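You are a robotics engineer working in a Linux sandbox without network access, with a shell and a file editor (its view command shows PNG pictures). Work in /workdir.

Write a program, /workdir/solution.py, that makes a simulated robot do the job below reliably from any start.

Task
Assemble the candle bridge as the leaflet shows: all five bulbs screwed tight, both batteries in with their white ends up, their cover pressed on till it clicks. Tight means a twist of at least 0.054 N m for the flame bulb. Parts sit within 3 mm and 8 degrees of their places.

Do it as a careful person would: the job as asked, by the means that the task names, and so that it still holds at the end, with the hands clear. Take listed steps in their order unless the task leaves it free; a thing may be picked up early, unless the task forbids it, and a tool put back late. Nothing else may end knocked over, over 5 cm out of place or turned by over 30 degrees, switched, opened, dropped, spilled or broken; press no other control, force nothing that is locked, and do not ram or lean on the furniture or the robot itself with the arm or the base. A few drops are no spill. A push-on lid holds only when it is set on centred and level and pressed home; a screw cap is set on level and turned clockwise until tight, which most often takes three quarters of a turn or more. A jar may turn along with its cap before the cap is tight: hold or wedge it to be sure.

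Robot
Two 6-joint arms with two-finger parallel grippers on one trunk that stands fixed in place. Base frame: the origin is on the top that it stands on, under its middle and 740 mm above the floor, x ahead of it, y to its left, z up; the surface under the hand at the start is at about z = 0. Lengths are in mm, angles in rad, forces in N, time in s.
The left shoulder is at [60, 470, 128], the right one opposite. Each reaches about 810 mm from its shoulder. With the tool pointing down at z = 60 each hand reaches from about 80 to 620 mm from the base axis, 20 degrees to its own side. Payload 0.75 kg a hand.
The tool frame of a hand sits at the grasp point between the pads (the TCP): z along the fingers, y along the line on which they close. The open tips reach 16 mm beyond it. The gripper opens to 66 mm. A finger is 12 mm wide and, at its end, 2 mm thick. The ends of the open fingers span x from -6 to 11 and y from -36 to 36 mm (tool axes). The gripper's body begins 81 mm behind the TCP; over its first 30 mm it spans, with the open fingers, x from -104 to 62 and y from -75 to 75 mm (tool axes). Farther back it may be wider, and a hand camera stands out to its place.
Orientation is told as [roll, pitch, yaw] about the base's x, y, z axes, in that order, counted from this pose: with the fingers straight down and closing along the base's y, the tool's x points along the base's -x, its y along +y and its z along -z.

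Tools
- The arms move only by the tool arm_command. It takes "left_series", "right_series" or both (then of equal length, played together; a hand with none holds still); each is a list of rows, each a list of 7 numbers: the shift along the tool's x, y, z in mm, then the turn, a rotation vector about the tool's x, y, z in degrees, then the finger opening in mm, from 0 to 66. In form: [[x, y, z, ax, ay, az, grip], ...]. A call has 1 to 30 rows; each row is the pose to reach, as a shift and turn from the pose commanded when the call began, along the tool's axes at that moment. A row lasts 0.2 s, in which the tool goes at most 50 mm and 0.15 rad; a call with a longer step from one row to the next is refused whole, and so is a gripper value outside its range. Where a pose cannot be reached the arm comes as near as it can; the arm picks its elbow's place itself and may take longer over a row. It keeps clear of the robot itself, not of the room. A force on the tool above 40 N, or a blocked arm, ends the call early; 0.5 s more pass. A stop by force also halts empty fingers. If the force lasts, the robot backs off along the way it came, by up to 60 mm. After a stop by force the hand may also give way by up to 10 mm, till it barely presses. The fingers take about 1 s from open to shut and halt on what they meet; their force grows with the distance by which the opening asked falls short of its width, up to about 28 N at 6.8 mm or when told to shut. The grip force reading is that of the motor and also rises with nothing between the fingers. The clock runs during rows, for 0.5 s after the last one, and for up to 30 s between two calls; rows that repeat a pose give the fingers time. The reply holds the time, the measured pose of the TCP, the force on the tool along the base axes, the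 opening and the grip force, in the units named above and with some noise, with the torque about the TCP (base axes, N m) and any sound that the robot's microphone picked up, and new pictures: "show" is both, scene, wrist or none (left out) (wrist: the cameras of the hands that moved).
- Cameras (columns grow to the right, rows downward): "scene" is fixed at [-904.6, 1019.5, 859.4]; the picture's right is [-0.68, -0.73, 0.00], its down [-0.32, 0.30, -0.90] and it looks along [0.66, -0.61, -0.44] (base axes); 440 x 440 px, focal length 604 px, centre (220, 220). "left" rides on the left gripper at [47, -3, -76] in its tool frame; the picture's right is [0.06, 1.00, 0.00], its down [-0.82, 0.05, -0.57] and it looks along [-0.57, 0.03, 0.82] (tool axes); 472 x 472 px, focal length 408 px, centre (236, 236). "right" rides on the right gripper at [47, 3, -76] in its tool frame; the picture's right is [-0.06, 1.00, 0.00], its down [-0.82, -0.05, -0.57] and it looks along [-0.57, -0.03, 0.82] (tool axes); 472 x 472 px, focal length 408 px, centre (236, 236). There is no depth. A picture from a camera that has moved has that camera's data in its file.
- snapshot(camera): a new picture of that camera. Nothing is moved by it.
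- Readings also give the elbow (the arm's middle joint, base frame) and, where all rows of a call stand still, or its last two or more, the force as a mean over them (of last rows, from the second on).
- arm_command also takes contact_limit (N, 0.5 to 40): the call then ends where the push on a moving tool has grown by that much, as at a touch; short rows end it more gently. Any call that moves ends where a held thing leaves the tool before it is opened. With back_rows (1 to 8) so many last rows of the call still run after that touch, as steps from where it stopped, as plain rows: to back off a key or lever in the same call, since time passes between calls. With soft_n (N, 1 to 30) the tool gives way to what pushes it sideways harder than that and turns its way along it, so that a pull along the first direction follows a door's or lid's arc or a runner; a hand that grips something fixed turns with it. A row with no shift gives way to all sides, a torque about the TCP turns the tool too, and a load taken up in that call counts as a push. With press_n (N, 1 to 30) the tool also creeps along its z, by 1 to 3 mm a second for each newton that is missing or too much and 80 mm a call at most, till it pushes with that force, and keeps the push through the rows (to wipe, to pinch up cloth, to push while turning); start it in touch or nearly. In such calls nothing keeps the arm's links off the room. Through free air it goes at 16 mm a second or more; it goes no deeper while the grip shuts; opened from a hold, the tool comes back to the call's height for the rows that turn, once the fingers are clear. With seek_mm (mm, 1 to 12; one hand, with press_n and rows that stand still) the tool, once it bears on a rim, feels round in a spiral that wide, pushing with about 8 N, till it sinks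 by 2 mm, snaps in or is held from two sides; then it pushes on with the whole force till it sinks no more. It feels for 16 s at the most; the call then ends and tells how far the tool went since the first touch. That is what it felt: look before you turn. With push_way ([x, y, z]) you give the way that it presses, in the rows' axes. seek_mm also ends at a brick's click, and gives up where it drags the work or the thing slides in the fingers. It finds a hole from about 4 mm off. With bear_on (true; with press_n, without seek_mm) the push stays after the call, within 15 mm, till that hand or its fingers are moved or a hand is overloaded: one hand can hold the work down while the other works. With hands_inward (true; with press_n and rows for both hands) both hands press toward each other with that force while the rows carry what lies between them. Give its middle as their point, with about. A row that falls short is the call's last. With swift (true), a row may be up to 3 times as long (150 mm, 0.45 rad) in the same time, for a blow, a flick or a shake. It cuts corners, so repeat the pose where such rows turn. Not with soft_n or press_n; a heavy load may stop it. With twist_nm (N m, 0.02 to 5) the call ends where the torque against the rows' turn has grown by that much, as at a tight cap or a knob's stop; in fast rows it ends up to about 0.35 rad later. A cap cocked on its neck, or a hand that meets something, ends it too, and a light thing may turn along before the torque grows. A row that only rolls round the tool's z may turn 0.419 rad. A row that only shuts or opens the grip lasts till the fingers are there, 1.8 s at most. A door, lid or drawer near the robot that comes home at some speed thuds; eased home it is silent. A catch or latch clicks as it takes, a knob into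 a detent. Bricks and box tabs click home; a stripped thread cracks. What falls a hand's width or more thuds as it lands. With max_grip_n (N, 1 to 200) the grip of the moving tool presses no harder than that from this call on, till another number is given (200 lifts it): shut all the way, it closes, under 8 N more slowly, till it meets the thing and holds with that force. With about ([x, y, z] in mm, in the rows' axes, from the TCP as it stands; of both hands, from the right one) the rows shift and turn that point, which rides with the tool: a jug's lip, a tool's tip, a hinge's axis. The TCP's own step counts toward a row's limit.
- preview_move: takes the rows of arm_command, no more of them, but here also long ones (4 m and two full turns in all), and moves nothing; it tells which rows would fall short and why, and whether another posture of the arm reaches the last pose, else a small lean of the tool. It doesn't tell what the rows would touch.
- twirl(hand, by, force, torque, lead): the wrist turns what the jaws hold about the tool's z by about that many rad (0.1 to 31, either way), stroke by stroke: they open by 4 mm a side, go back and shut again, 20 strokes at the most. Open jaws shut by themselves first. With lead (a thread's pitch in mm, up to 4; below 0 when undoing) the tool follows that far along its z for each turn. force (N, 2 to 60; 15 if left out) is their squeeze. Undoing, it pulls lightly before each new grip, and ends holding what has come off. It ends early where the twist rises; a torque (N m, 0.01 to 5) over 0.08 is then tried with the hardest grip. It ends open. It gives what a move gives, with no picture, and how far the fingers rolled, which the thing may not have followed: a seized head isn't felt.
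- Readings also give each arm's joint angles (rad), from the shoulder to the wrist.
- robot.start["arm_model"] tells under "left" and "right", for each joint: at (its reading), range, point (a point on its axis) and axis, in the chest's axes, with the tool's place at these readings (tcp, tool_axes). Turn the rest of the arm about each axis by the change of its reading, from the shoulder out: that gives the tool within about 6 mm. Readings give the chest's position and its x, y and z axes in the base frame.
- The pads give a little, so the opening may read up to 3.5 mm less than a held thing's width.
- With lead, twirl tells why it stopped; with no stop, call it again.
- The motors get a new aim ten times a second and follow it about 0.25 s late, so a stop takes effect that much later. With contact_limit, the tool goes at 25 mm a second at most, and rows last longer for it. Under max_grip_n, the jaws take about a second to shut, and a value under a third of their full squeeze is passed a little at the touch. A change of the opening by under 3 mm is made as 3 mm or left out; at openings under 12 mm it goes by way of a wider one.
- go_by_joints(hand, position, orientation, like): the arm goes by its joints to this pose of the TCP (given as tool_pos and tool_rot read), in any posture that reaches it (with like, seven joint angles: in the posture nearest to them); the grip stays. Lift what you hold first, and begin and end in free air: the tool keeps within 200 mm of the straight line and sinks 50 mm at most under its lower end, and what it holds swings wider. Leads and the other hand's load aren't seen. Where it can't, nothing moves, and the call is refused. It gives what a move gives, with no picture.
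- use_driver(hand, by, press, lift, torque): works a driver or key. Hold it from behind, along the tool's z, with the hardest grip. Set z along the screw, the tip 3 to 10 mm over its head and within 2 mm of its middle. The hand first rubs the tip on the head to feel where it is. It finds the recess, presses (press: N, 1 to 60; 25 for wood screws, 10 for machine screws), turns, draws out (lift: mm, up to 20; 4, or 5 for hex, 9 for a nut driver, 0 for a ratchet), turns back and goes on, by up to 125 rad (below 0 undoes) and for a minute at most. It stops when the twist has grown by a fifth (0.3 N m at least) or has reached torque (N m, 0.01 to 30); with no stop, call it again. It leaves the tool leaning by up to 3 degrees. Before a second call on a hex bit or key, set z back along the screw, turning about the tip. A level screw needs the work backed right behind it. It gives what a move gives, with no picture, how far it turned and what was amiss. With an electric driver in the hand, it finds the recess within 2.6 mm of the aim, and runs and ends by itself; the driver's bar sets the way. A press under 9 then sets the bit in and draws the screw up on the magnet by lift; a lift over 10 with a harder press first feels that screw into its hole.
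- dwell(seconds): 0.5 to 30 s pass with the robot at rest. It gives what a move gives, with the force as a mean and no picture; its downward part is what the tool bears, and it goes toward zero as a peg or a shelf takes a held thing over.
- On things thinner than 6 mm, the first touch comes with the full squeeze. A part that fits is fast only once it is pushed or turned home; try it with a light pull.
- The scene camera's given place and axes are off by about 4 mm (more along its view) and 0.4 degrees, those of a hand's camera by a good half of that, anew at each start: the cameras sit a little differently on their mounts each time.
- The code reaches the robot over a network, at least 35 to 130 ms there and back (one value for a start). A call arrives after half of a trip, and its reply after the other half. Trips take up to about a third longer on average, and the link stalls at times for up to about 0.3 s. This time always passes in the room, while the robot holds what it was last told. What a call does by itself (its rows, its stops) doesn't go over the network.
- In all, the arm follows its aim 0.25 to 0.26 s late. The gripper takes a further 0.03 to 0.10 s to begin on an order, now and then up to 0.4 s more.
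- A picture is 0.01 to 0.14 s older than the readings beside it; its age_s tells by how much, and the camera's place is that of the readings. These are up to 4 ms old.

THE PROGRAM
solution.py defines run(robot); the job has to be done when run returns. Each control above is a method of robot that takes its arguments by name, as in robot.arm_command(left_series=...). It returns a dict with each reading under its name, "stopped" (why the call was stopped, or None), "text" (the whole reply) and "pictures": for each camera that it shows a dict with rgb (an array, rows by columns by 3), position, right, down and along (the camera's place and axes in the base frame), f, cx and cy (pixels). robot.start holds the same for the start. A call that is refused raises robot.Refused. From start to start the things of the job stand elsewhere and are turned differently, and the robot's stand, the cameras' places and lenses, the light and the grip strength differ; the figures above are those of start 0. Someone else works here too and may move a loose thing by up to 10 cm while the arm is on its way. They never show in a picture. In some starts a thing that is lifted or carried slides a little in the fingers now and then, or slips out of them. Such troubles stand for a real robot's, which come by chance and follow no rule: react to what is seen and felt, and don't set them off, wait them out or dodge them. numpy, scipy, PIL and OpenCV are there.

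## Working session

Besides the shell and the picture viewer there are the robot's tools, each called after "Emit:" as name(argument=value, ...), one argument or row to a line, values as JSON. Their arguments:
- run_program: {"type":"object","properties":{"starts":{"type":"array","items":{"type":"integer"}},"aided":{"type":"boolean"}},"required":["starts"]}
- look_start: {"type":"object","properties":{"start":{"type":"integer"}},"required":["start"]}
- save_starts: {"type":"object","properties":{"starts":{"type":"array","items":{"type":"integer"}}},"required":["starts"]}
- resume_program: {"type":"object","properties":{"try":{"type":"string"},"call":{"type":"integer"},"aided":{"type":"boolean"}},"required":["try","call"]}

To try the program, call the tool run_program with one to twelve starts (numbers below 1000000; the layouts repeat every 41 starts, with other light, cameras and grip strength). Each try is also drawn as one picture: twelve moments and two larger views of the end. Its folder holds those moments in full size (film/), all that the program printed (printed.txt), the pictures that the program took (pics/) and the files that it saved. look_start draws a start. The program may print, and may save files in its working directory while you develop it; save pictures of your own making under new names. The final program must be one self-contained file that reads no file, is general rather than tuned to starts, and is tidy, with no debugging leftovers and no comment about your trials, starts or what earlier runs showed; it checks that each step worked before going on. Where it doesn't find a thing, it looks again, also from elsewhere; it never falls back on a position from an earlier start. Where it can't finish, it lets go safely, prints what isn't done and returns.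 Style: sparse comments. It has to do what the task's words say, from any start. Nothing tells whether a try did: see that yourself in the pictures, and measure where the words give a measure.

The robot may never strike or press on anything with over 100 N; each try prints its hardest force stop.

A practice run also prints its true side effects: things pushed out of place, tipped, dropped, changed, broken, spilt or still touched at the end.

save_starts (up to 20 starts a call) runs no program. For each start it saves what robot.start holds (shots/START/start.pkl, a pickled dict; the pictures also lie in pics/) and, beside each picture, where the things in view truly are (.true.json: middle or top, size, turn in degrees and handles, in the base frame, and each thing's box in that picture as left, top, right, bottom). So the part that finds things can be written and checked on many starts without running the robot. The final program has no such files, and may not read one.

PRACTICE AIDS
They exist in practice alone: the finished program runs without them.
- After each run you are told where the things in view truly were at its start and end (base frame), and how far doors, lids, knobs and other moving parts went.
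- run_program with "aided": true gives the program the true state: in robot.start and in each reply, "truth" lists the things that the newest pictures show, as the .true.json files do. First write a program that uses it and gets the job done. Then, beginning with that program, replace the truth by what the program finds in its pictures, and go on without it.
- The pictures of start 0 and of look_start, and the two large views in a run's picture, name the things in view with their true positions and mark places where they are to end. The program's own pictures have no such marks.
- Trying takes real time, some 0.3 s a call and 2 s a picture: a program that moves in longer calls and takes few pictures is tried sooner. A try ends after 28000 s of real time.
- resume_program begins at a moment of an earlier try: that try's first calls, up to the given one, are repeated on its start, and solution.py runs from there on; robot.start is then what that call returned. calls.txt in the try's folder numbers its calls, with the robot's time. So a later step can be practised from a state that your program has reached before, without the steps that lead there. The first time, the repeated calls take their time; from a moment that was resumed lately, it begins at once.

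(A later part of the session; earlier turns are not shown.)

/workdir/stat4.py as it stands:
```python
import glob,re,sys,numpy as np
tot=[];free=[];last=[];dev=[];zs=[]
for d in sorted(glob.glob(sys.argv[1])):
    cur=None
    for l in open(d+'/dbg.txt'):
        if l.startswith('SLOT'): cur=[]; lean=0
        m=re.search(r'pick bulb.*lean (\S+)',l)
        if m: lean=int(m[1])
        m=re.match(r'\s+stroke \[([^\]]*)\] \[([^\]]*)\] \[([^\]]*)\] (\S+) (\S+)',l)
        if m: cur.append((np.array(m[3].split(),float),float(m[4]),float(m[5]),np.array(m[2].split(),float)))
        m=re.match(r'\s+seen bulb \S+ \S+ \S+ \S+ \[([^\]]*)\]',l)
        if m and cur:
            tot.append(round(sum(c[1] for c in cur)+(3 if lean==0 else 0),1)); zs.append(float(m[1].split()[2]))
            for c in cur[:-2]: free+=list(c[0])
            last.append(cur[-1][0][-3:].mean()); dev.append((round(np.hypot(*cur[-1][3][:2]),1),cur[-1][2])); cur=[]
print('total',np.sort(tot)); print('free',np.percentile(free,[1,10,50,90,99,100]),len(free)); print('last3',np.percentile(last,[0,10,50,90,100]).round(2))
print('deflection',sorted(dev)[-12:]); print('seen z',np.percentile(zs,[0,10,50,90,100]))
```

Emit:
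run_program(
  starts=[21,22,23,24,25,26],
  aided=true,
)

```text
start 21: the program ran to its end; ended at 1198 s after 627 calls; force stops 0; side effects: none; picture: runs/030_start21/film.png
truly, at the start (base frame, mm): candle bridge middle [218.0, -10.0, 64.0], turned -165.0 degrees; candle collar middle [165.0, 196.0, 15.0], turned 158.0 degrees; candle sleeve middle [271.0, 317.0, 32.0], turned 75.0 degrees; candle collar middle [69.0, 226.0, 7.0], turned -139.0 degrees; candle sleeve middle [282.0, 464.0, 11.0], turned 179.0 degrees; candle collar middle [169.0, 340.0, 15.0], turned -134.0 degrees; candle sleeve middle [335.0, 174.0, 32.0], turned 179.0 degrees; candle collar middle [418.0, 295.0, 15.0], turned 138.0 degrees; candle sleeve middle [321.0, 345.0, 32.0], turned -135.0 degrees; candle collar middle [261.0, 242.0, 15.0], turned 180.0 degrees; candle sleeve middle [409.0, 418.0, 32.0], turned 138.0 degrees; battery middle [275.0, -321.0, 33.0], turned -117.0 degrees; flame bulb middle [160.0, -244.0, 34.0], turned -54.0 degrees; flame bulb middle [169.0, -130.0, 9.0], turned -2.0 degrees; flame bulb middle [112.0, -348.0, 26.0], turned 126.0 degrees; flame bulb middle [327.0, -294.0, 34.0], turned -36.0 degrees
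truly, at the end (base frame, mm): candle bridge middle [219.0, -19.0, 64.0], turned -163.0 degrees; candle collar middle [281.0, -32.0, 55.0], turned -63.0 degrees; candle sleeve middle [174.0, -64.0, 85.0], turned -104.0 degrees; candle collar middle [174.0, -64.0, 55.0], turned -21.0 degrees; candle sleeve middle [227.0, -47.0, 103.0], turned -2.0 degrees; candle collar middle [228.0, -48.0, 73.0], turned -38.0 degrees; candle sleeve middle [335.0, -15.0, 67.0], turned -160.0 degrees; candle collar middle [120.0, -80.0, 37.0], turned 102.0 degrees; candle sleeve middle [281.0, -32.0, 85.0], turned -39.0 degrees; candle collar middle [334.0, -15.0, 37.0], turned -54.0 degrees; candle sleeve middle [120.0, -80.0, 67.0], turned 21.0 degrees; flame bulb middle [281.0, -31.0, 127.0], turned -19.0 degrees; flame bulb middle [169.0, -130.0, 9.0], turned -2.0 degrees; flame bulb middle [174.0, -63.0, 127.0], turned -107.0 degrees; flame bulb middle [120.0, -80.0, 109.0], turned 99.0 degrees; flame bulb middle [335.0, -15.0, 109.0], turned 35.0 degrees
Stopped: no bulb can be taken.
Not fitted: bulb (1).

start 22: the program ran to its end; ended at 1240 s after 671 calls; force stops 0; side effects: none; picture: runs/030_start22/film.png
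truly, at the start (base frame, mm): candle bridge middle [341.0, -55.0, 64.0], turned -175.0 degrees; candle collar middle [240.0, 437.0, 12.0], turned -160.0 degrees; candle sleeve middle [500.0, 251.0, 32.0], turned -128.0 degrees; candle collar middle [288.0, 242.0, 15.0], turned 162.0 degrees; candle sleeve middle [346.0, 408.0, 32.0], turned 151.0 degrees; candle collar middle [216.0, 239.0, 11.0], turned -70.0 degrees; candle sleeve middle [342.0, 237.0, 32.0], turned 68.0 degrees; candle collar middle [308.0, 167.0, 14.0], turned -11.0 degrees; candle sleeve middle [560.0, 413.0, 11.0], turned 92.0 degrees; candle collar middle [513.0, 329.0, 15.0], turned -23.0 degrees; candle sleeve middle [439.0, 359.0, 32.0], turned 166.0 degrees; battery middle [463.0, -383.0, 33.0], turned -57.0 degrees; battery middle [500.0, -364.0, 33.0], turned 44.0 degrees; flame bulb middle [293.0, -387.0, 34.0], turned -32.0 degrees; flame bulb middle [260.0, -261.0, 34.0], turned 173.0 degrees; flame bulb middle [282.0, -163.0, 26.0], turned -175.0 degrees
truly, at the end (base frame, mm): candle bridge middle [240.0, -31.0, 64.0], turned -165.0 degrees; candle collar middle [248.0, -61.0, 73.0], turned -8.0 degrees; candle sleeve middle [356.0, -32.0, 67.0], turned -179.0 degrees; candle collar middle [140.0, -90.0, 37.0], turned -52.0 degrees; candle sleeve middle [302.0, -46.0, 85.0], turned -109.0 degrees; candle collar middle [194.0, -75.0, 55.0], turned 100.0 degrees; candle sleeve middle [140.0, -89.0, 67.0], turned 18.0 degrees; candle collar middle [357.0, -31.0, 37.0], turned 72.0 degrees; candle sleeve middle [248.0, -61.0, 103.0], turned 161.0 degrees; candle collar middle [303.0, -46.0, 55.0], turned 66.0 degrees; candle sleeve middle [194.0, -75.0, 85.0], turned -148.0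 degrees; flame bulb middle [248.0, -60.0, 145.0], turned -85.0 degrees; flame bulb middle [194.0, -75.0, 127.0], turned -132.0 degrees; flame bulb middle [302.0, -46.0, 127.0], turned -151.0 degrees; flame bulb middle [356.0, -32.0, 109.0], turned 74.0 degrees; flame bulb middle [140.0, -89.0, 109.0], turned 9.0 degrees
The candle bridge is assembled.

start 23: the program ran to its end; ended at 1194 s after 636 calls; force stops 0; side effects: none; picture: runs/030_start23/film.png
truly, at the start (base frame, mm): candle bridge middle [194.0, -63.0, 64.0], turned 58.0 degrees; candle collar middle [187.0, 203.0, 15.0], turned -80.0 degrees; candle sleeve middle [379.0, 127.0, 32.0], turned -87.0 degrees; candle sleeve middle [329.0, 171.0, 32.0], turned 19.0 degrees; candle collar middle [16.0, 343.0, 7.0], turned -83.0 degrees; candle collar middle [392.0, 270.0, 15.0], turned -154.0 degrees; candle sleeve middle [247.0, 304.0, 32.0], turned 103.0 degrees; candle collar middle [374.0, 348.0, 15.0], turned -24.0 degrees; candle sleeve middle [401.0, 198.0, 32.0], turned 28.0 degrees; battery middle [390.0, -425.0, 33.0], turned 78.0 degrees; flame bulb middle [101.0, -274.0, 9.0], turned -78.0 degrees; flame bulb middle [186.0, -452.0, 34.0], turned -156.0 degrees; flame bulb middle [296.0, -368.0, 34.0], turned -5.0 degrees; flame bulb middle [337.0, -389.0, 34.0], turned 176.0 degrees; battery cover middle [274.0, -470.0, 22.0], turned 123.0 degrees; bridge leaflet middle [530.0, -55.0, 133.0], turned -90.0 degrees
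truly, at the end (base frame, mm): candle bridge middle [248.0, -87.0, 64.0], turned 17.0 degrees; candle collar middle [347.0, -27.0, 37.0], turned 57.0 degrees; candle sleeve middle [347.0, -26.0, 67.0], turned -88.0 degrees; candle collar middle [293.0, -42.0, 55.0], turned -131.0 degrees; candle sleeve middle [186.0, -74.0, 85.0], turned -28.0 degrees; candle collar middle [239.0, -58.0, 73.0], turned 159.0 degrees; candle sleeve middle [240.0, -58.0, 103.0], turned -99.0 degrees; candle collar middle [133.0, -91.0, 37.0], turned -151.0 degrees; candle sleeve middle [293.0, -42.0, 85.0], turned -156.0 degrees; candle collar middle [186.0, -74.0, 55.0], turned 69.0 degrees; candle sleeve middle [133.0, -90.0, 67.0], turned -15.0 degrees; flame bulb middle [101.0, -274.0, 9.0], turned -78.0 degrees; flame bulb middle [186.0, -74.0, 127.0], turned 101.0 degrees; flame bulb middle [293.0, -42.0, 127.0], turned -3.0 degrees; flame bulb middle [347.0, -26.0, 109.0], turned -58.0 degrees; flame bulb middle [132.0, -90.0, 109.0], turned 98.0 degrees
Stopped: no bulb can be taken.
Not fitted: bulb (1).

start 24: the program ran to its end; ended at 552 s after 241 calls; force stops 1, the hardest at 74 N; side effects: none; picture: runs/030_start24/film.png
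truly, at the start (base frame, mm): candle bridge middle [233.0, -11.0, 64.0], turned -155.0 degrees; candle collar middle [66.0, 267.0, 7.0], turned -163.0 degrees; candle sleeve middle [408.0, 338.0, 32.0], turned 10.0 degrees; candle collar middle [196.0, 171.0, 15.0], turned 150.0 degrees; candle sleeve middle [328.0, 381.0, 32.0], turned -5.0 degrees; candle sleeve middle [326.0, 326.0, 32.0], turned 44.0 degrees; candle collar middle [269.0, 323.0, 15.0], turned 178.0 degrees; candle sleeve middle [271.0, 468.0, 11.0], turned 0.0 degrees; candle collar middle [217.0, 433.0, 14.0], turned 29.0 degrees; candle sleeve middle [379.0, 266.0, 32.0], turned -28.0 degrees; battery middle [408.0, -412.0, 33.0], turned 175.0 degrees; battery middle [399.0, -332.0, 33.0], turned -10.0 degrees; flame bulb middle [180.0, -199.0, 34.0], turned 39.0 degrees; flame bulb middle [125.0, -337.0, 26.0], turned -135.0 degrees; flame bulb middle [246.0, -421.0, 34.0], turned -130.0 degrees; flame bulb middle [347.0, -425.0, 34.0], turned 172.0 degrees
truly, at the end (base frame, mm): candle bridge middle [231.0, -29.0, 64.0], turned -164.0 degrees; candle collar middle [293.0, -43.0, 55.0], turned 114.0 degrees; candle sleeve middle [408.0, 338.0, 32.0], turned 10.0 degrees; candle collar middle [347.0, -27.0, 37.0], turned -138.0 degrees; candle sleeve middle [328.0, 380.0, 32.0], turned -5.0 degrees; candle sleeve middle [326.0, 326.0, 32.0], turned 44.0 degrees; candle collar middle [131.0, -90.0, 37.0], turned 104.0 degrees; candle sleeve middle [271.0, 468.0, 11.0], turned 0.0 degrees; candle collar middle [217.0, 433.0, 14.0], turned 30.0 degrees; candle sleeve middle [379.0, 266.0, 32.0], turned -28.0 degrees; flame bulb middle [180.0, -199.0, 34.0], turned 39.0 degrees; flame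 bulb middle [125.0, -337.0, 26.0], turned -135.0 degrees; flame bulb middle [246.0, -421.0, 34.0], turned -130.0 degrees; flame bulb middle [347.0, -425.0, 34.0], turned 172.0 degrees; battery cover middle [221.0, 5.0, 56.0], turned -165.0 degrees; parts board middle [280.0, -310.0, 12.0], turned -90.0 degrees
Stopped: the fingers do not get down to the collar.
Not fitted: collar (2), sleeve (5), bulb (5).

start 25: the program ran to its end; ended at 1187 s after 652 calls; force stops 0; side effects: none; picture: runs/030_start25/film.png
truly, at the start (base frame, mm): candle bridge middle [351.0, -58.0, 64.0], turned 169.0 degrees; candle collar middle [233.0, 337.0, 15.0], turned 87.0 degrees; candle sleeve middle [308.0, 258.0, 32.0], turned 121.0 degrees; candle collar middle [144.0, 210.0, 7.0], turned -125.0 degrees; candle sleeve middle [504.0, 327.0, 32.0], turned 31.0 degrees; candle collar middle [232.0, 392.0, 15.0], turned 169.0 degrees; candle sleeve middle [423.0, 291.0, 32.0], turned 136.0 degrees; candle collar middle [377.0, 421.0, 15.0], turned 13.0 degrees; candle sleeve middle [524.0, 418.0, 32.0], turned -148.0 degrees; candle collar middle [380.0, 210.0, 15.0], turned -56.0 degrees; candle sleeve middle [516.0, 246.0, 32.0], turned -56.0 degrees; battery middle [320.0, -274.0, 33.0], turned -169.0 degrees; battery middle [320.0, -377.0, 33.0], turned 68.0 degrees; flame bulb middle [265.0, -245.0, 34.0], turned 120.0 degrees; flame bulb middle [281.0, -383.0, 34.0], turned -96.0 degrees; flame bulb middle [168.0, -344.0, 9.0], turned 89.0 degrees
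truly, at the end (base frame, mm): candle bridge middle [245.0, -30.0, 64.0], turned -167.0 degrees; candle collar middle [198.0, -72.0, 55.0], turned -77.0 degrees; candle sleeve middle [252.0, -59.0, 103.0], turned -157.0 degrees; candle collar middle [362.0, -34.0, 37.0], turned 25.0 degrees; candle sleeve middle [361.0, -33.0, 67.0], turned -34.0 degrees; candle collar middle [253.0, -59.0, 73.0], turned -74.0 degrees; candle sleeve middle [198.0, -71.0, 85.0], turned 96.0 degrees; candle collar middle [306.0, -46.0, 55.0], turned 80.0 degrees; candle sleeve middle [307.0, -47.0, 85.0], turned 154.0 degrees; candle collar middle [143.0, -84.0, 37.0], turned -12.0 degrees; flame bulb middle [307.0, -46.0, 127.0], turned 104.0 degrees; flame bulb middle [198.0, -71.0, 127.0], turned -133.0 degrees; flame bulb middle [252.0, -59.0, 145.0], turned -80.0 degrees; flame bulb middle [361.0, -33.0, 109.0], turned 11.0 degrees; battery cover middle [237.0, 6.0, 56.0], turned 13.0 degrees; parts board middle [371.0, -320.0, 12.0], turned -87.0 degrees
The candle bridge is assembled.

start 26: the program ran to its end; ended at 1265 s after 690 calls; force stops 0; side effects: none; picture: runs/030_start26/film.png
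truly, at the start (base frame, mm): candle bridge middle [345.0, 2.0, 64.0], turned -6.0 degrees; candle collar middle [284.0, 429.0, 15.0], turned -146.0 degrees; candle sleeve middle [540.0, 457.0, 11.0], turned -29.0 degrees; candle sleeve middle [458.0, 183.0, 32.0], turned 160.0 degrees; candle collar middle [280.0, 237.0, 15.0], turned -78.0 degrees; candle sleeve middle [331.0, 237.0, 32.0], turned -117.0 degrees; candle collar middle [381.0, 178.0, 15.0], turned 27.0 degrees; candle sleeve middle [562.0, 343.0, 11.0], turned 89.0 degrees; candle collar middle [393.0, 387.0, 15.0], turned 165.0 degrees; candle sleeve middle [571.0, 267.0, 11.0], turned -90.0 degrees; battery middle [423.0, -150.0, 7.0], turned 0.0 degrees; battery middle [413.0, -336.0, 33.0], turned -162.0 degrees; flame bulb middle [238.0, -287.0, 34.0], turned -20.0 degrees; flame bulb middle [167.0, -234.0, 9.0], turned -88.0 degrees; flame bulb middle [502.0, -352.0, 34.0], turned 51.0 degrees; flame bulb middle [486.0, -196.0, 34.0], turned 57.0 degrees
truly, at the end (base frame, mm): candle bridge middle [247.0, -84.0, 64.0], turned 17.0 degrees; candle collar middle [238.0, -56.0, 73.0], turned -44.0 degrees; candle sleeve middle [292.0, -39.0, 85.0], turned -92.0 degrees; candle collar middle [345.0, -23.0, 37.0], turned 21.0 degrees; candle sleeve middle [131.0, -89.0, 67.0], turned 120.0 degrees; candle collar middle [185.0, -72.0, 55.0], turned 84.0 degrees; candle sleeve middle [345.0, -23.0, 67.0], turned -65.0 degrees; candle collar middle [131.0, -89.0, 37.0], turned 19.0 degrees; candle sleeve middle [238.0, -55.0, 103.0], turned 171.0 degrees; candle collar middle [292.0, -39.0, 55.0], turned -174.0 degrees; candle sleeve middle [185.0, -72.0, 85.0], turned -10.0 degrees; flame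 bulb middle [185.0, -72.0, 127.0], turned -67.0 degrees; flame bulb middle [238.0, -55.0, 145.0], turned 33.0 degrees; flame bulb middle [292.0, -39.0, 127.0], turned -106.0 degrees; flame bulb middle [345.0, -22.0, 109.0], turned 67.0 degrees; battery cover middle [258.0, -118.0, 56.0], turned 17.0 degrees
The candle bridge is assembled.
```

```bash
cd /workdir && python3 rep.py 030 | cut -c1-130; python3 stat4.py 'runs/030_*' | sed 's/np.float64//g'
```

```text
== runs/030_start21 slots 18 real 1422.32 cpu 131.52 things 18
  22 [0 battery] new sleeve [ 638.39 -322.02 11. ] 0.02 0.61
  63 [2 cover] lay down [ 510. -455. 14.2] [0. 0. 1.]
  103 [3 collar] seen collar 0.62 110 7301 0.87 [ 0.88 -0.24 -3.3 -0.35 -0. -0.18]
  278 [12 sleeve] at [ 0.58 2.33 0.46 -0.2 -0.32 0.21] [ 9.6 11. 4. ]
  384 [16 bulb] TROUBLE the bulb is not where it was pick
  386 [16 bulb] new bulb [ 110.15 -348.17 25.54] 1.0 0.63
  409 [17 bulb] TROUBLE no bulb can be taken choose
  411 [17 bulb] new bulb [ 167.84 -130.1 9.16] -0.03 0.75
  412 [17 bulb] TROUBLE no bulb can be taken choose
  414 [17 bulb] new bulb [ 167.73 -130.06 9.1 ] -0.03 0.75
  415 [17 bulb] TROUBLE no bulb can be taken choose
  417 [17 bulb] new bulb [ 167.85 -130.12 9.23] -0.02 0.73
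  418 [17 bulb] TROUBLE no bulb can be taken choose
  420 [17 bulb] new bulb [ 167.57 -129.85 9.16] -0.02 0.78
  421 [17 bulb] TROUBLE no bulb can be taken choose
  423 [17 bulb] new bulb [ 167.89 -130.28 9.22] -0.02 0.75
  424 [17 bulb] TROUBLE no bulb can be taken choose
  426 [17 bulb] new bulb [ 167.61 -129.82 9.08] -0.03 0.77
  427 [17 bulb] TROUBLE no bulb can be taken choose
  429 [17 bulb] new bulb [ 167.78 -130.29 9.14] -0.03 0.74
  430 [17 bulb] TROUBLE no bulb can be taken choose
  432 [17 bulb] new bulb [ 167.76 -130.19 9.21] -0.03 0.7
  433 [17 bulb] TROUBLE no bulb can be taken choose
  435 [17 bulb] new bulb [ 167.51 -129.9 9.08] -0.03 0.73
  436 [17 bulb] TROUBLE no bulb can be taken choose
  438 [17 bulb] new bulb [ 167.68 -130.04 9.14] -0.03 0.72
  439 [17 bulb] TROUBLE no bulb can be taken choose
  441 [17 bulb] new bulb [ 167.52 -129.9 9.13] -0.03 0.74
  442 [17 bulb] TROUBLE no bulb can be taken choose
  444 [17 bulb] new bulb [ 167.51 -129.81 9.12] -0.03 0.74
  445 [17 bulb] TROUBLE no bulb can be taken choose
  447 [17 bulb] new bulb [ 167.86 -129.74 9.19] -0.03 0.72
  448 [17 bulb] TROUBLE no bulb can be taken choose
== runs/030_start22 slots 18 real 1432.72 cpu 109.32 things 17
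  46 [1 battery] new cover [ 530.27 -304.56 10.17] 0.92 0.57
  66 [2 cover] TROUBLE no cover can be taken choose
  68 [2 cover] new cover [ 521.85 -310.52 15.08] 0.98 0.93
  69 [2 cover] new sleeve [ 358.18 -243.16 18.98] 0.01 0.59
  72 [2 cover] TROUBLE the cover is not where it was pick
  74 [2 cover] new cover [ 521.28 -310.51 18.64] 0.97 0.87
  288 [12 sleeve] gone sleeve [ 358.18 -243.16 18.98] 0.01
  291 [12 sleeve] TROUBLE the sleeve is not where it was pick
  296 [12 sleeve] lay down [120. 115. 11.05] [0.99 0.17 0. ]
== runs/030_start23 slots 18 real 1426.35 cpu 146.62 things 19
  88 [3 collar] load 0.79 376 [ 0.85 0.03 -2.54 -0.04 0.08 -0.49]
  127 [5 collar] new sleeve [407.14 553.16 11.54] -0.03 0.59
  152 [6 collar] load 0.67 327 [-0.03 -0.06 0.23 0.66 4.61 0.3 ]
  160 [6 collar] STALLED
  283 [12 sleeve] at [ 1.17 7.7 6.58 -0.06 -0.04 -0.09] [ 1.8 -0.2 2.3]
  284 [12 sleeve] TROUBLE the fingers do not get down to the sleeve pick
  353 [14 bulb] STOP right stopped in row 1 (right hand): the held thing left the tool; the commanded pose is now the measured one
  354 [14 bulb] TROUBLE stopped in row 1 (right hand): the held thing left the tool; the commanded pose is now the measured one ro
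  407 [17 bulb] at [-44.92 -43.09 39.39 -2.83 -6.73 -4.68] [-9.7 5.9 -6.7]
  408 [17 bulb] TROUBLE the fingers do not get down to the bulb pick
  411 [17 bulb] TROUBLE the bulb is not where it was pick
  413 [17 bulb] search bulb 0.7
  414 [17 bulb] TROUBLE no bulb can be taken choose
  415 [17 bulb] search bulb -0.7
  416 [17 bulb] TROUBLE no bulb can be taken choose
  417 [17 bulb] search bulb 0
  418 [17 bulb] TROUBLE no bulb can be taken choose
  419 [17 bulb] search bulb 1.4
  420 [17 bulb] TROUBLE no bulb can be taken choose
  421 [17 bulb] search bulb -1.4
  422 [17 bulb] TROUBLE no bulb can be taken choose
  423 [17 bulb] search bulb 0.7
  424 [17 bulb] TROUBLE no bulb can be taken choose
  425 [17 bulb] search bulb -0.7
  426 [17 bulb] TROUBLE no bulb can be taken choose
  427 [17 bulb] search bulb 0
  428 [17 bulb] TROUBLE no bulb can be taken choose
  429 [17 bulb] search bulb 1.4
  430 [17 bulb] TROUBLE no bulb can be taken choose
  431 [17 bulb] search bulb -1.4
  432 [17 bulb] TROUBLE no bulb can be taken choose
  433 [17 bulb] search bulb 0.7
  434 [17 bulb] TROUBLE no bulb can be taken choose
  435 [17 bulb] search bulb -0.7
  436 [17 bulb] TROUBLE no bulb can be taken choose
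== runs/030_start24 slots 7 real 546.76 cpu 77.04 things 18
  44 [0 battery] seen battery 0.92 42 2449 0.34 [-0.49 -0.29 -1.5 0.24 -0.64 0. ]
  116 [4 collar] load 0.71 365 [ 1.1 -0.01 -2.61 0.24 -0.15 0.17]
  140 [5 collar] load 0.62 321 [ 0.43 -0.04 -0.33 0.39 4.65 -0.03]
  151 [5 collar] NOTE binds
  162 [6 collar] at [-10.62 12.1 63.56 -15.77 1.4 3.04] [ 4.2 5. -3.9]
  163 [6 collar] TROUBLE the fingers do not get down to the collar pick
  165 [6 collar] TROUBLE out of reach move
  168 [6 collar] TROUBLE out of reach move
  170 [6 collar] TROUBLE the collar has to be taken another way pick
  172 [6 collar] TROUBLE out of reach move
  175 [6 collar] TROUBLE out of reach move
  177 [6 collar] TROUBLE out of reach move
  179 [6 collar] TROUBLE out of reach move
  182 [6 collar] TROUBLE out of reach move
  185 [6 collar] TROUBLE the collar has to be taken another way pick
  187 [6 collar] at [-13.73 1.26 45.76 -6.92 6.01 -5.57] [1.1 1.4 5.4]
  188 [6 collar] TROUBLE the fingers do not get down to the collar pick
  190 [6 collar] at [-38.81 -6.88 44.95 -5.68 10.98 -4. ] [7.9 2.9 0.1]
  191 [6 collar] TROUBLE the fingers do not get down to the collar pick
  192 [6 collar] STOP left stopped in row 3 (left hand): the force on the tool passed its limit at 74 N (the readings are from aft
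  193 [6 collar] TROUBLE stopped in row 3 (left hand): the force on the tool passed its limit at 74 N (the readings are from after
  195 [6 collar] at [ 0.62 9.17 13.47 -0.54 0.08 0.19] [-0.9 1.4 6.4]
  196 [6 collar] TROUBLE the fingers do not get down to the collar pick
== runs/030_start25 slots 18 real 1395.85 cpu 93.87 things 18
  390 [17 bulb] lay down [ 420. -380. 17.4] [ 0.24 -0.97 0. ]
== runs/030_start26 slots 18 real 1478.62 cpu 116.25 things 18
  50 [1 battery] lay down [ 420. -350. 15.] [-0.32 0.95 0. ]
  254 [10 sleeve] down 5 [-2.33 0.23 -1.79 -0.02 -0.21 -0.03]
total [15.8 15.8 15.8 15.8 16.1 16.1 16.1 16.1 16.1 16.1 16.1 16.1 16.1 16.1
 16.1 16.1 16.2 16.4 16.4 17.9 18.9 19.9 19.9]
free [-0.0374  0.      0.03    0.07    0.09    0.1   ] 127
last3 [0.14 0.14 0.16 0.18 0.18]
deflection [((0.7), 17.9), ((0.8), 17.7), ((0.9), 17.5), ((0.9), 17.7), ((1.0), 17.7), ((1.1), 17.7), ((1.5), 17.8), ((1.5), 17.8), ((1.5), 17.9), ((1.8), 17.8), ((1.9), 17.7), ((2.2), 17.5)]
seen z [0.25  0.352 0.83  1.652 2.37 ]
```

```bash
cd /workdir && wc -l src/*.py && python3 rep.py 030 | head -150
```

```text
   159 src/a_base.py
   147 src/b_shapes.py
   273 src/c_vision.py
   216 src/d_arm.py
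   179 src/e_world.py
   110 src/e_xfind.py
   269 src/e_zplan.py
    99 src/f_survey.py
   363 src/g_handle.py
   194 src/h_build.py
    46 src/rec.py
     2 src/x_all.py
    18 src/x_close.py
    40 src/x_collect.py
     6 src/x_cover.py
    32 src/x_one.py
    23 src/x_screw.py
    10 src/x_step.py
  2186 total
== runs/030_start21 slots 18 real 1422.32 cpu 131.52 things 18
  22 [0 battery] new sleeve [ 638.39 -322.02 11. ] 0.02 0.61
  63 [2 cover] lay down [ 510. -455. 14.2] [0. 0. 1.]
  103 [3 collar] seen collar 0.62 110 7301 0.87 [ 0.88 -0.24 -3.3 -0.35 -0. -0.18]
  278 [12 sleeve] at [ 0.58 2.33 0.46 -0.2 -0.32 0.21] [ 9.6 11. 4. ]
  384 [16 bulb] TROUBLE the bulb is not where it was pick
  386 [16 bulb] new bulb [ 110.15 -348.17 25.54] 1.0 0.63
  409 [17 bulb] TROUBLE no bulb can be taken choose
  411 [17 bulb] new bulb [ 167.84 -130.1 9.16] -0.03 0.75
  412 [17 bulb] TROUBLE no bulb can be taken choose
  414 [17 bulb] new bulb [ 167.73 -130.06 9.1 ] -0.03 0.75
  415 [17 bulb] TROUBLE no bulb can be taken choose
  417 [17 bulb] new bulb [ 167.85 -130.12 9.23] -0.02 0.73
  418 [17 bulb] TROUBLE no bulb can be taken choose
  420 [17 bulb] new bulb [ 167.57 -129.85 9.16] -0.02 0.78
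  421 [17 bulb] TROUBLE no bulb can be taken choose
  423 [17 bulb] new bulb [ 167.89 -130.28 9.22] -0.02 0.75
  424 [17 bulb] TROUBLE no bulb can be taken choose
  426 [17 bulb] new bulb [ 167.61 -129.82 9.08] -0.03 0.77
  427 [17 bulb] TROUBLE no bulb can be taken choose
  429 [17 bulb] new bulb [ 167.78 -130.29 9.14] -0.03 0.74
  430 [17 bulb] TROUBLE no bulb can be taken choose
  432 [17 bulb] new bulb [ 167.76 -130.19 9.21] -0.03 0.7
  433 [17 bulb] TROUBLE no bulb can be taken choose
  435 [17 bulb] new bulb [ 167.51 -129.9 9.08] -0.03 0.73
  436 [17 bulb] TROUBLE no bulb can be taken choose
  438 [17 bulb] new bulb [ 167.68 -130.04 9.14] -0.03 0.72
  439 [17 bulb] TROUBLE no bulb can be taken choose
  441 [17 bulb] new bulb [ 167.52 -129.9 9.13] -0.03 0.74
  442 [17 bulb] TROUBLE no bulb can be taken choose
  444 [17 bulb] new bulb [ 167.51 -129.81 9.12] -0.03 0.74
  445 [17 bulb] TROUBLE no bulb can be taken choose
  447 [17 bulb] new bulb [ 167.86 -129.74 9.19] -0.03 0.72
  448 [17 bulb] TROUBLE no bulb can be taken choose
== runs/030_start22 slots 18 real 1432.72 cpu 109.32 things 17
  46 [1 battery] new cover [ 530.27 -304.56 10.17] 0.92 0.57
  66 [2 cover] TROUBLE no cover can be taken choose
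  68 [2 cover] new cover [ 521.85 -310.52 15.08] 0.98 0.93
  69 [2 cover] new sleeve [ 358.18 -243.16 18.98] 0.01 0.59
  72 [2 cover] TROUBLE the cover is not where it was pick
  74 [2 cover] new cover [ 521.28 -310.51 18.64] 0.97 0.87
  288 [12 sleeve] gone sleeve [ 358.18 -243.16 18.98] 0.01
  291 [12 sleeve] TROUBLE the sleeve is not where it was pick
  296 [12 sleeve] lay down [120. 115. 11.05] [0.99 0.17 0. ]
== runs/030_start23 slots 18 real 1426.35 cpu 146.62 things 19
  88 [3 collar] load 0.79 376 [ 0.85 0.03 -2.54 -0.04 0.08 -0.49]
  127 [5 collar] new sleeve [407.14 553.16 11.54] -0.03 0.59
  152 [6 collar] load 0.67 327 [-0.03 -0.06 0.23 0.66 4.61 0.3 ]
  160 [6 collar] STALLED
  283 [12 sleeve] at [ 1.17 7.7 6.58 -0.06 -0.04 -0.09] [ 1.8 -0.2 2.3]
  284 [12 sleeve] TROUBLE the fingers do not get down to the sleeve pick
  353 [14 bulb] STOP right stopped in row 1 (right hand): the held thing left the tool; the commanded pose is now the measured one [ 9.9 12.7 5.1]
  354 [14 bulb] TROUBLE stopped in row 1 (right hand): the held thing left the tool; the commanded pose is now the measured one roll
  407 [17 bulb] at [-44.92 -43.09 39.39 -2.83 -6.73 -4.68] [-9.7 5.9 -6.7]
  408 [17 bulb] TROUBLE the fingers do not get down to the bulb pick
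  411 [17 bulb] TROUBLE the bulb is not where it was pick
  413 [17 bulb] search bulb 0.7
  414 [17 bulb] TROUBLE no bulb can be taken choose
  415 [17 bulb] search bulb -0.7
  416 [17 bulb] TROUBLE no bulb can be taken choose
  417 [17 bulb] search bulb 0
  418 [17 bulb] TROUBLE no bulb can be taken choose
  419 [17 bulb] search bulb 1.4
  420 [17 bulb] TROUBLE no bulb can be taken choose
  421 [17 bulb] search bulb -1.4
  422 [17 bulb] TROUBLE no bulb can be taken choose
  423 [17 bulb] search bulb 0.7
  424 [17 bulb] TROUBLE no bulb can be taken choose
  425 [17 bulb] search bulb -0.7
  426 [17 bulb] TROUBLE no bulb can be taken choose
  427 [17 bulb] search bulb 0
  428 [17 bulb] TROUBLE no bulb can be taken choose
  429 [17 bulb] search bulb 1.4
  430 [17 bulb] TROUBLE no bulb can be taken choose
  431 [17 bulb] search bulb -1.4
  432 [17 bulb] TROUBLE no bulb can be taken choose
  433 [17 bulb] search bulb 0.7
  434 [17 bulb] TROUBLE no bulb can be taken choose
  435 [17 bulb] search bulb -0.7
  436 [17 bulb] TROUBLE no bulb can be taken choose
== runs/030_start24 slots 7 real 546.76 cpu 77.04 things 18
  44 [0 battery] seen battery 0.92 42 2449 0.34 [-0.49 -0.29 -1.5 0.24 -0.64 0. ]
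  116 [4 collar] load 0.71 365 [ 1.1 -0.01 -2.61 0.24 -0.15 0.17]
  140 [5 collar] load 0.62 321 [ 0.43 -0.04 -0.33 0.39 4.65 -0.03]
  151 [5 collar] NOTE binds
  162 [6 collar] at [-10.62 12.1 63.56 -15.77 1.4 3.04] [ 4.2 5. -3.9]
  163 [6 collar] TROUBLE the fingers do not get down to the collar pick
  165 [6 collar] TROUBLE out of reach move
  168 [6 collar] TROUBLE out of reach move
  170 [6 collar] TROUBLE the collar has to be taken another way pick
  172 [6 collar] TROUBLE out of reach move
  175 [6 collar] TROUBLE out of reach move
  177 [6 collar] TROUBLE out of reach move
  179 [6 collar] TROUBLE out of reach move
  182 [6 collar] TROUBLE out of reach move
  185 [6 collar] TROUBLE the collar has to be taken another way pick
  187 [6 collar] at [-13.73 1.26 45.76 -6.92 6.01 -5.57] [1.1 1.4 5.4]
  188 [6 collar] TROUBLE the fingers do not get down to the collar pick
  190 [6 collar] at [-38.81 -6.88 44.95 -5.68 10.98 -4. ] [7.9 2.9 0.1]
  191 [6 collar] TROUBLE the fingers do not get down to the collar pick
  192 [6 collar] STOP left stopped in row 3 (left hand): the force on the tool passed its limit at 74 N (the readings are from after the stop); the commanded pose is n
  193 [6 collar] TROUBLE stopped in row 3 (left hand): the force on the tool passed its limit at 74 N (the readings are from after the stop); the commanded pose is now
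  195 [6 collar] at [ 0.62 9.17 13.47 -0.54 0.08 0.19] [-0.9 1.4 6.4]
  196 [6 collar] TROUBLE the fingers do not get down to the collar pick
== runs/030_start25 slots 18 real 1395.85 cpu 93.87 things 18
  390 [17 bulb] lay down [ 420. -380. 17.4] [ 0.24 -0.97 0. ]
== runs/030_start26 slots 18 real 1478.62 cpu 116.25 things 18
  50 [1 battery] lay down [ 420. -350. 15.] [-0.32 0.95 0. ]
  254 [10 sleeve] down 5 [-2.33 0.23 -1.79 -0.02 -0.21 -0.03]
```

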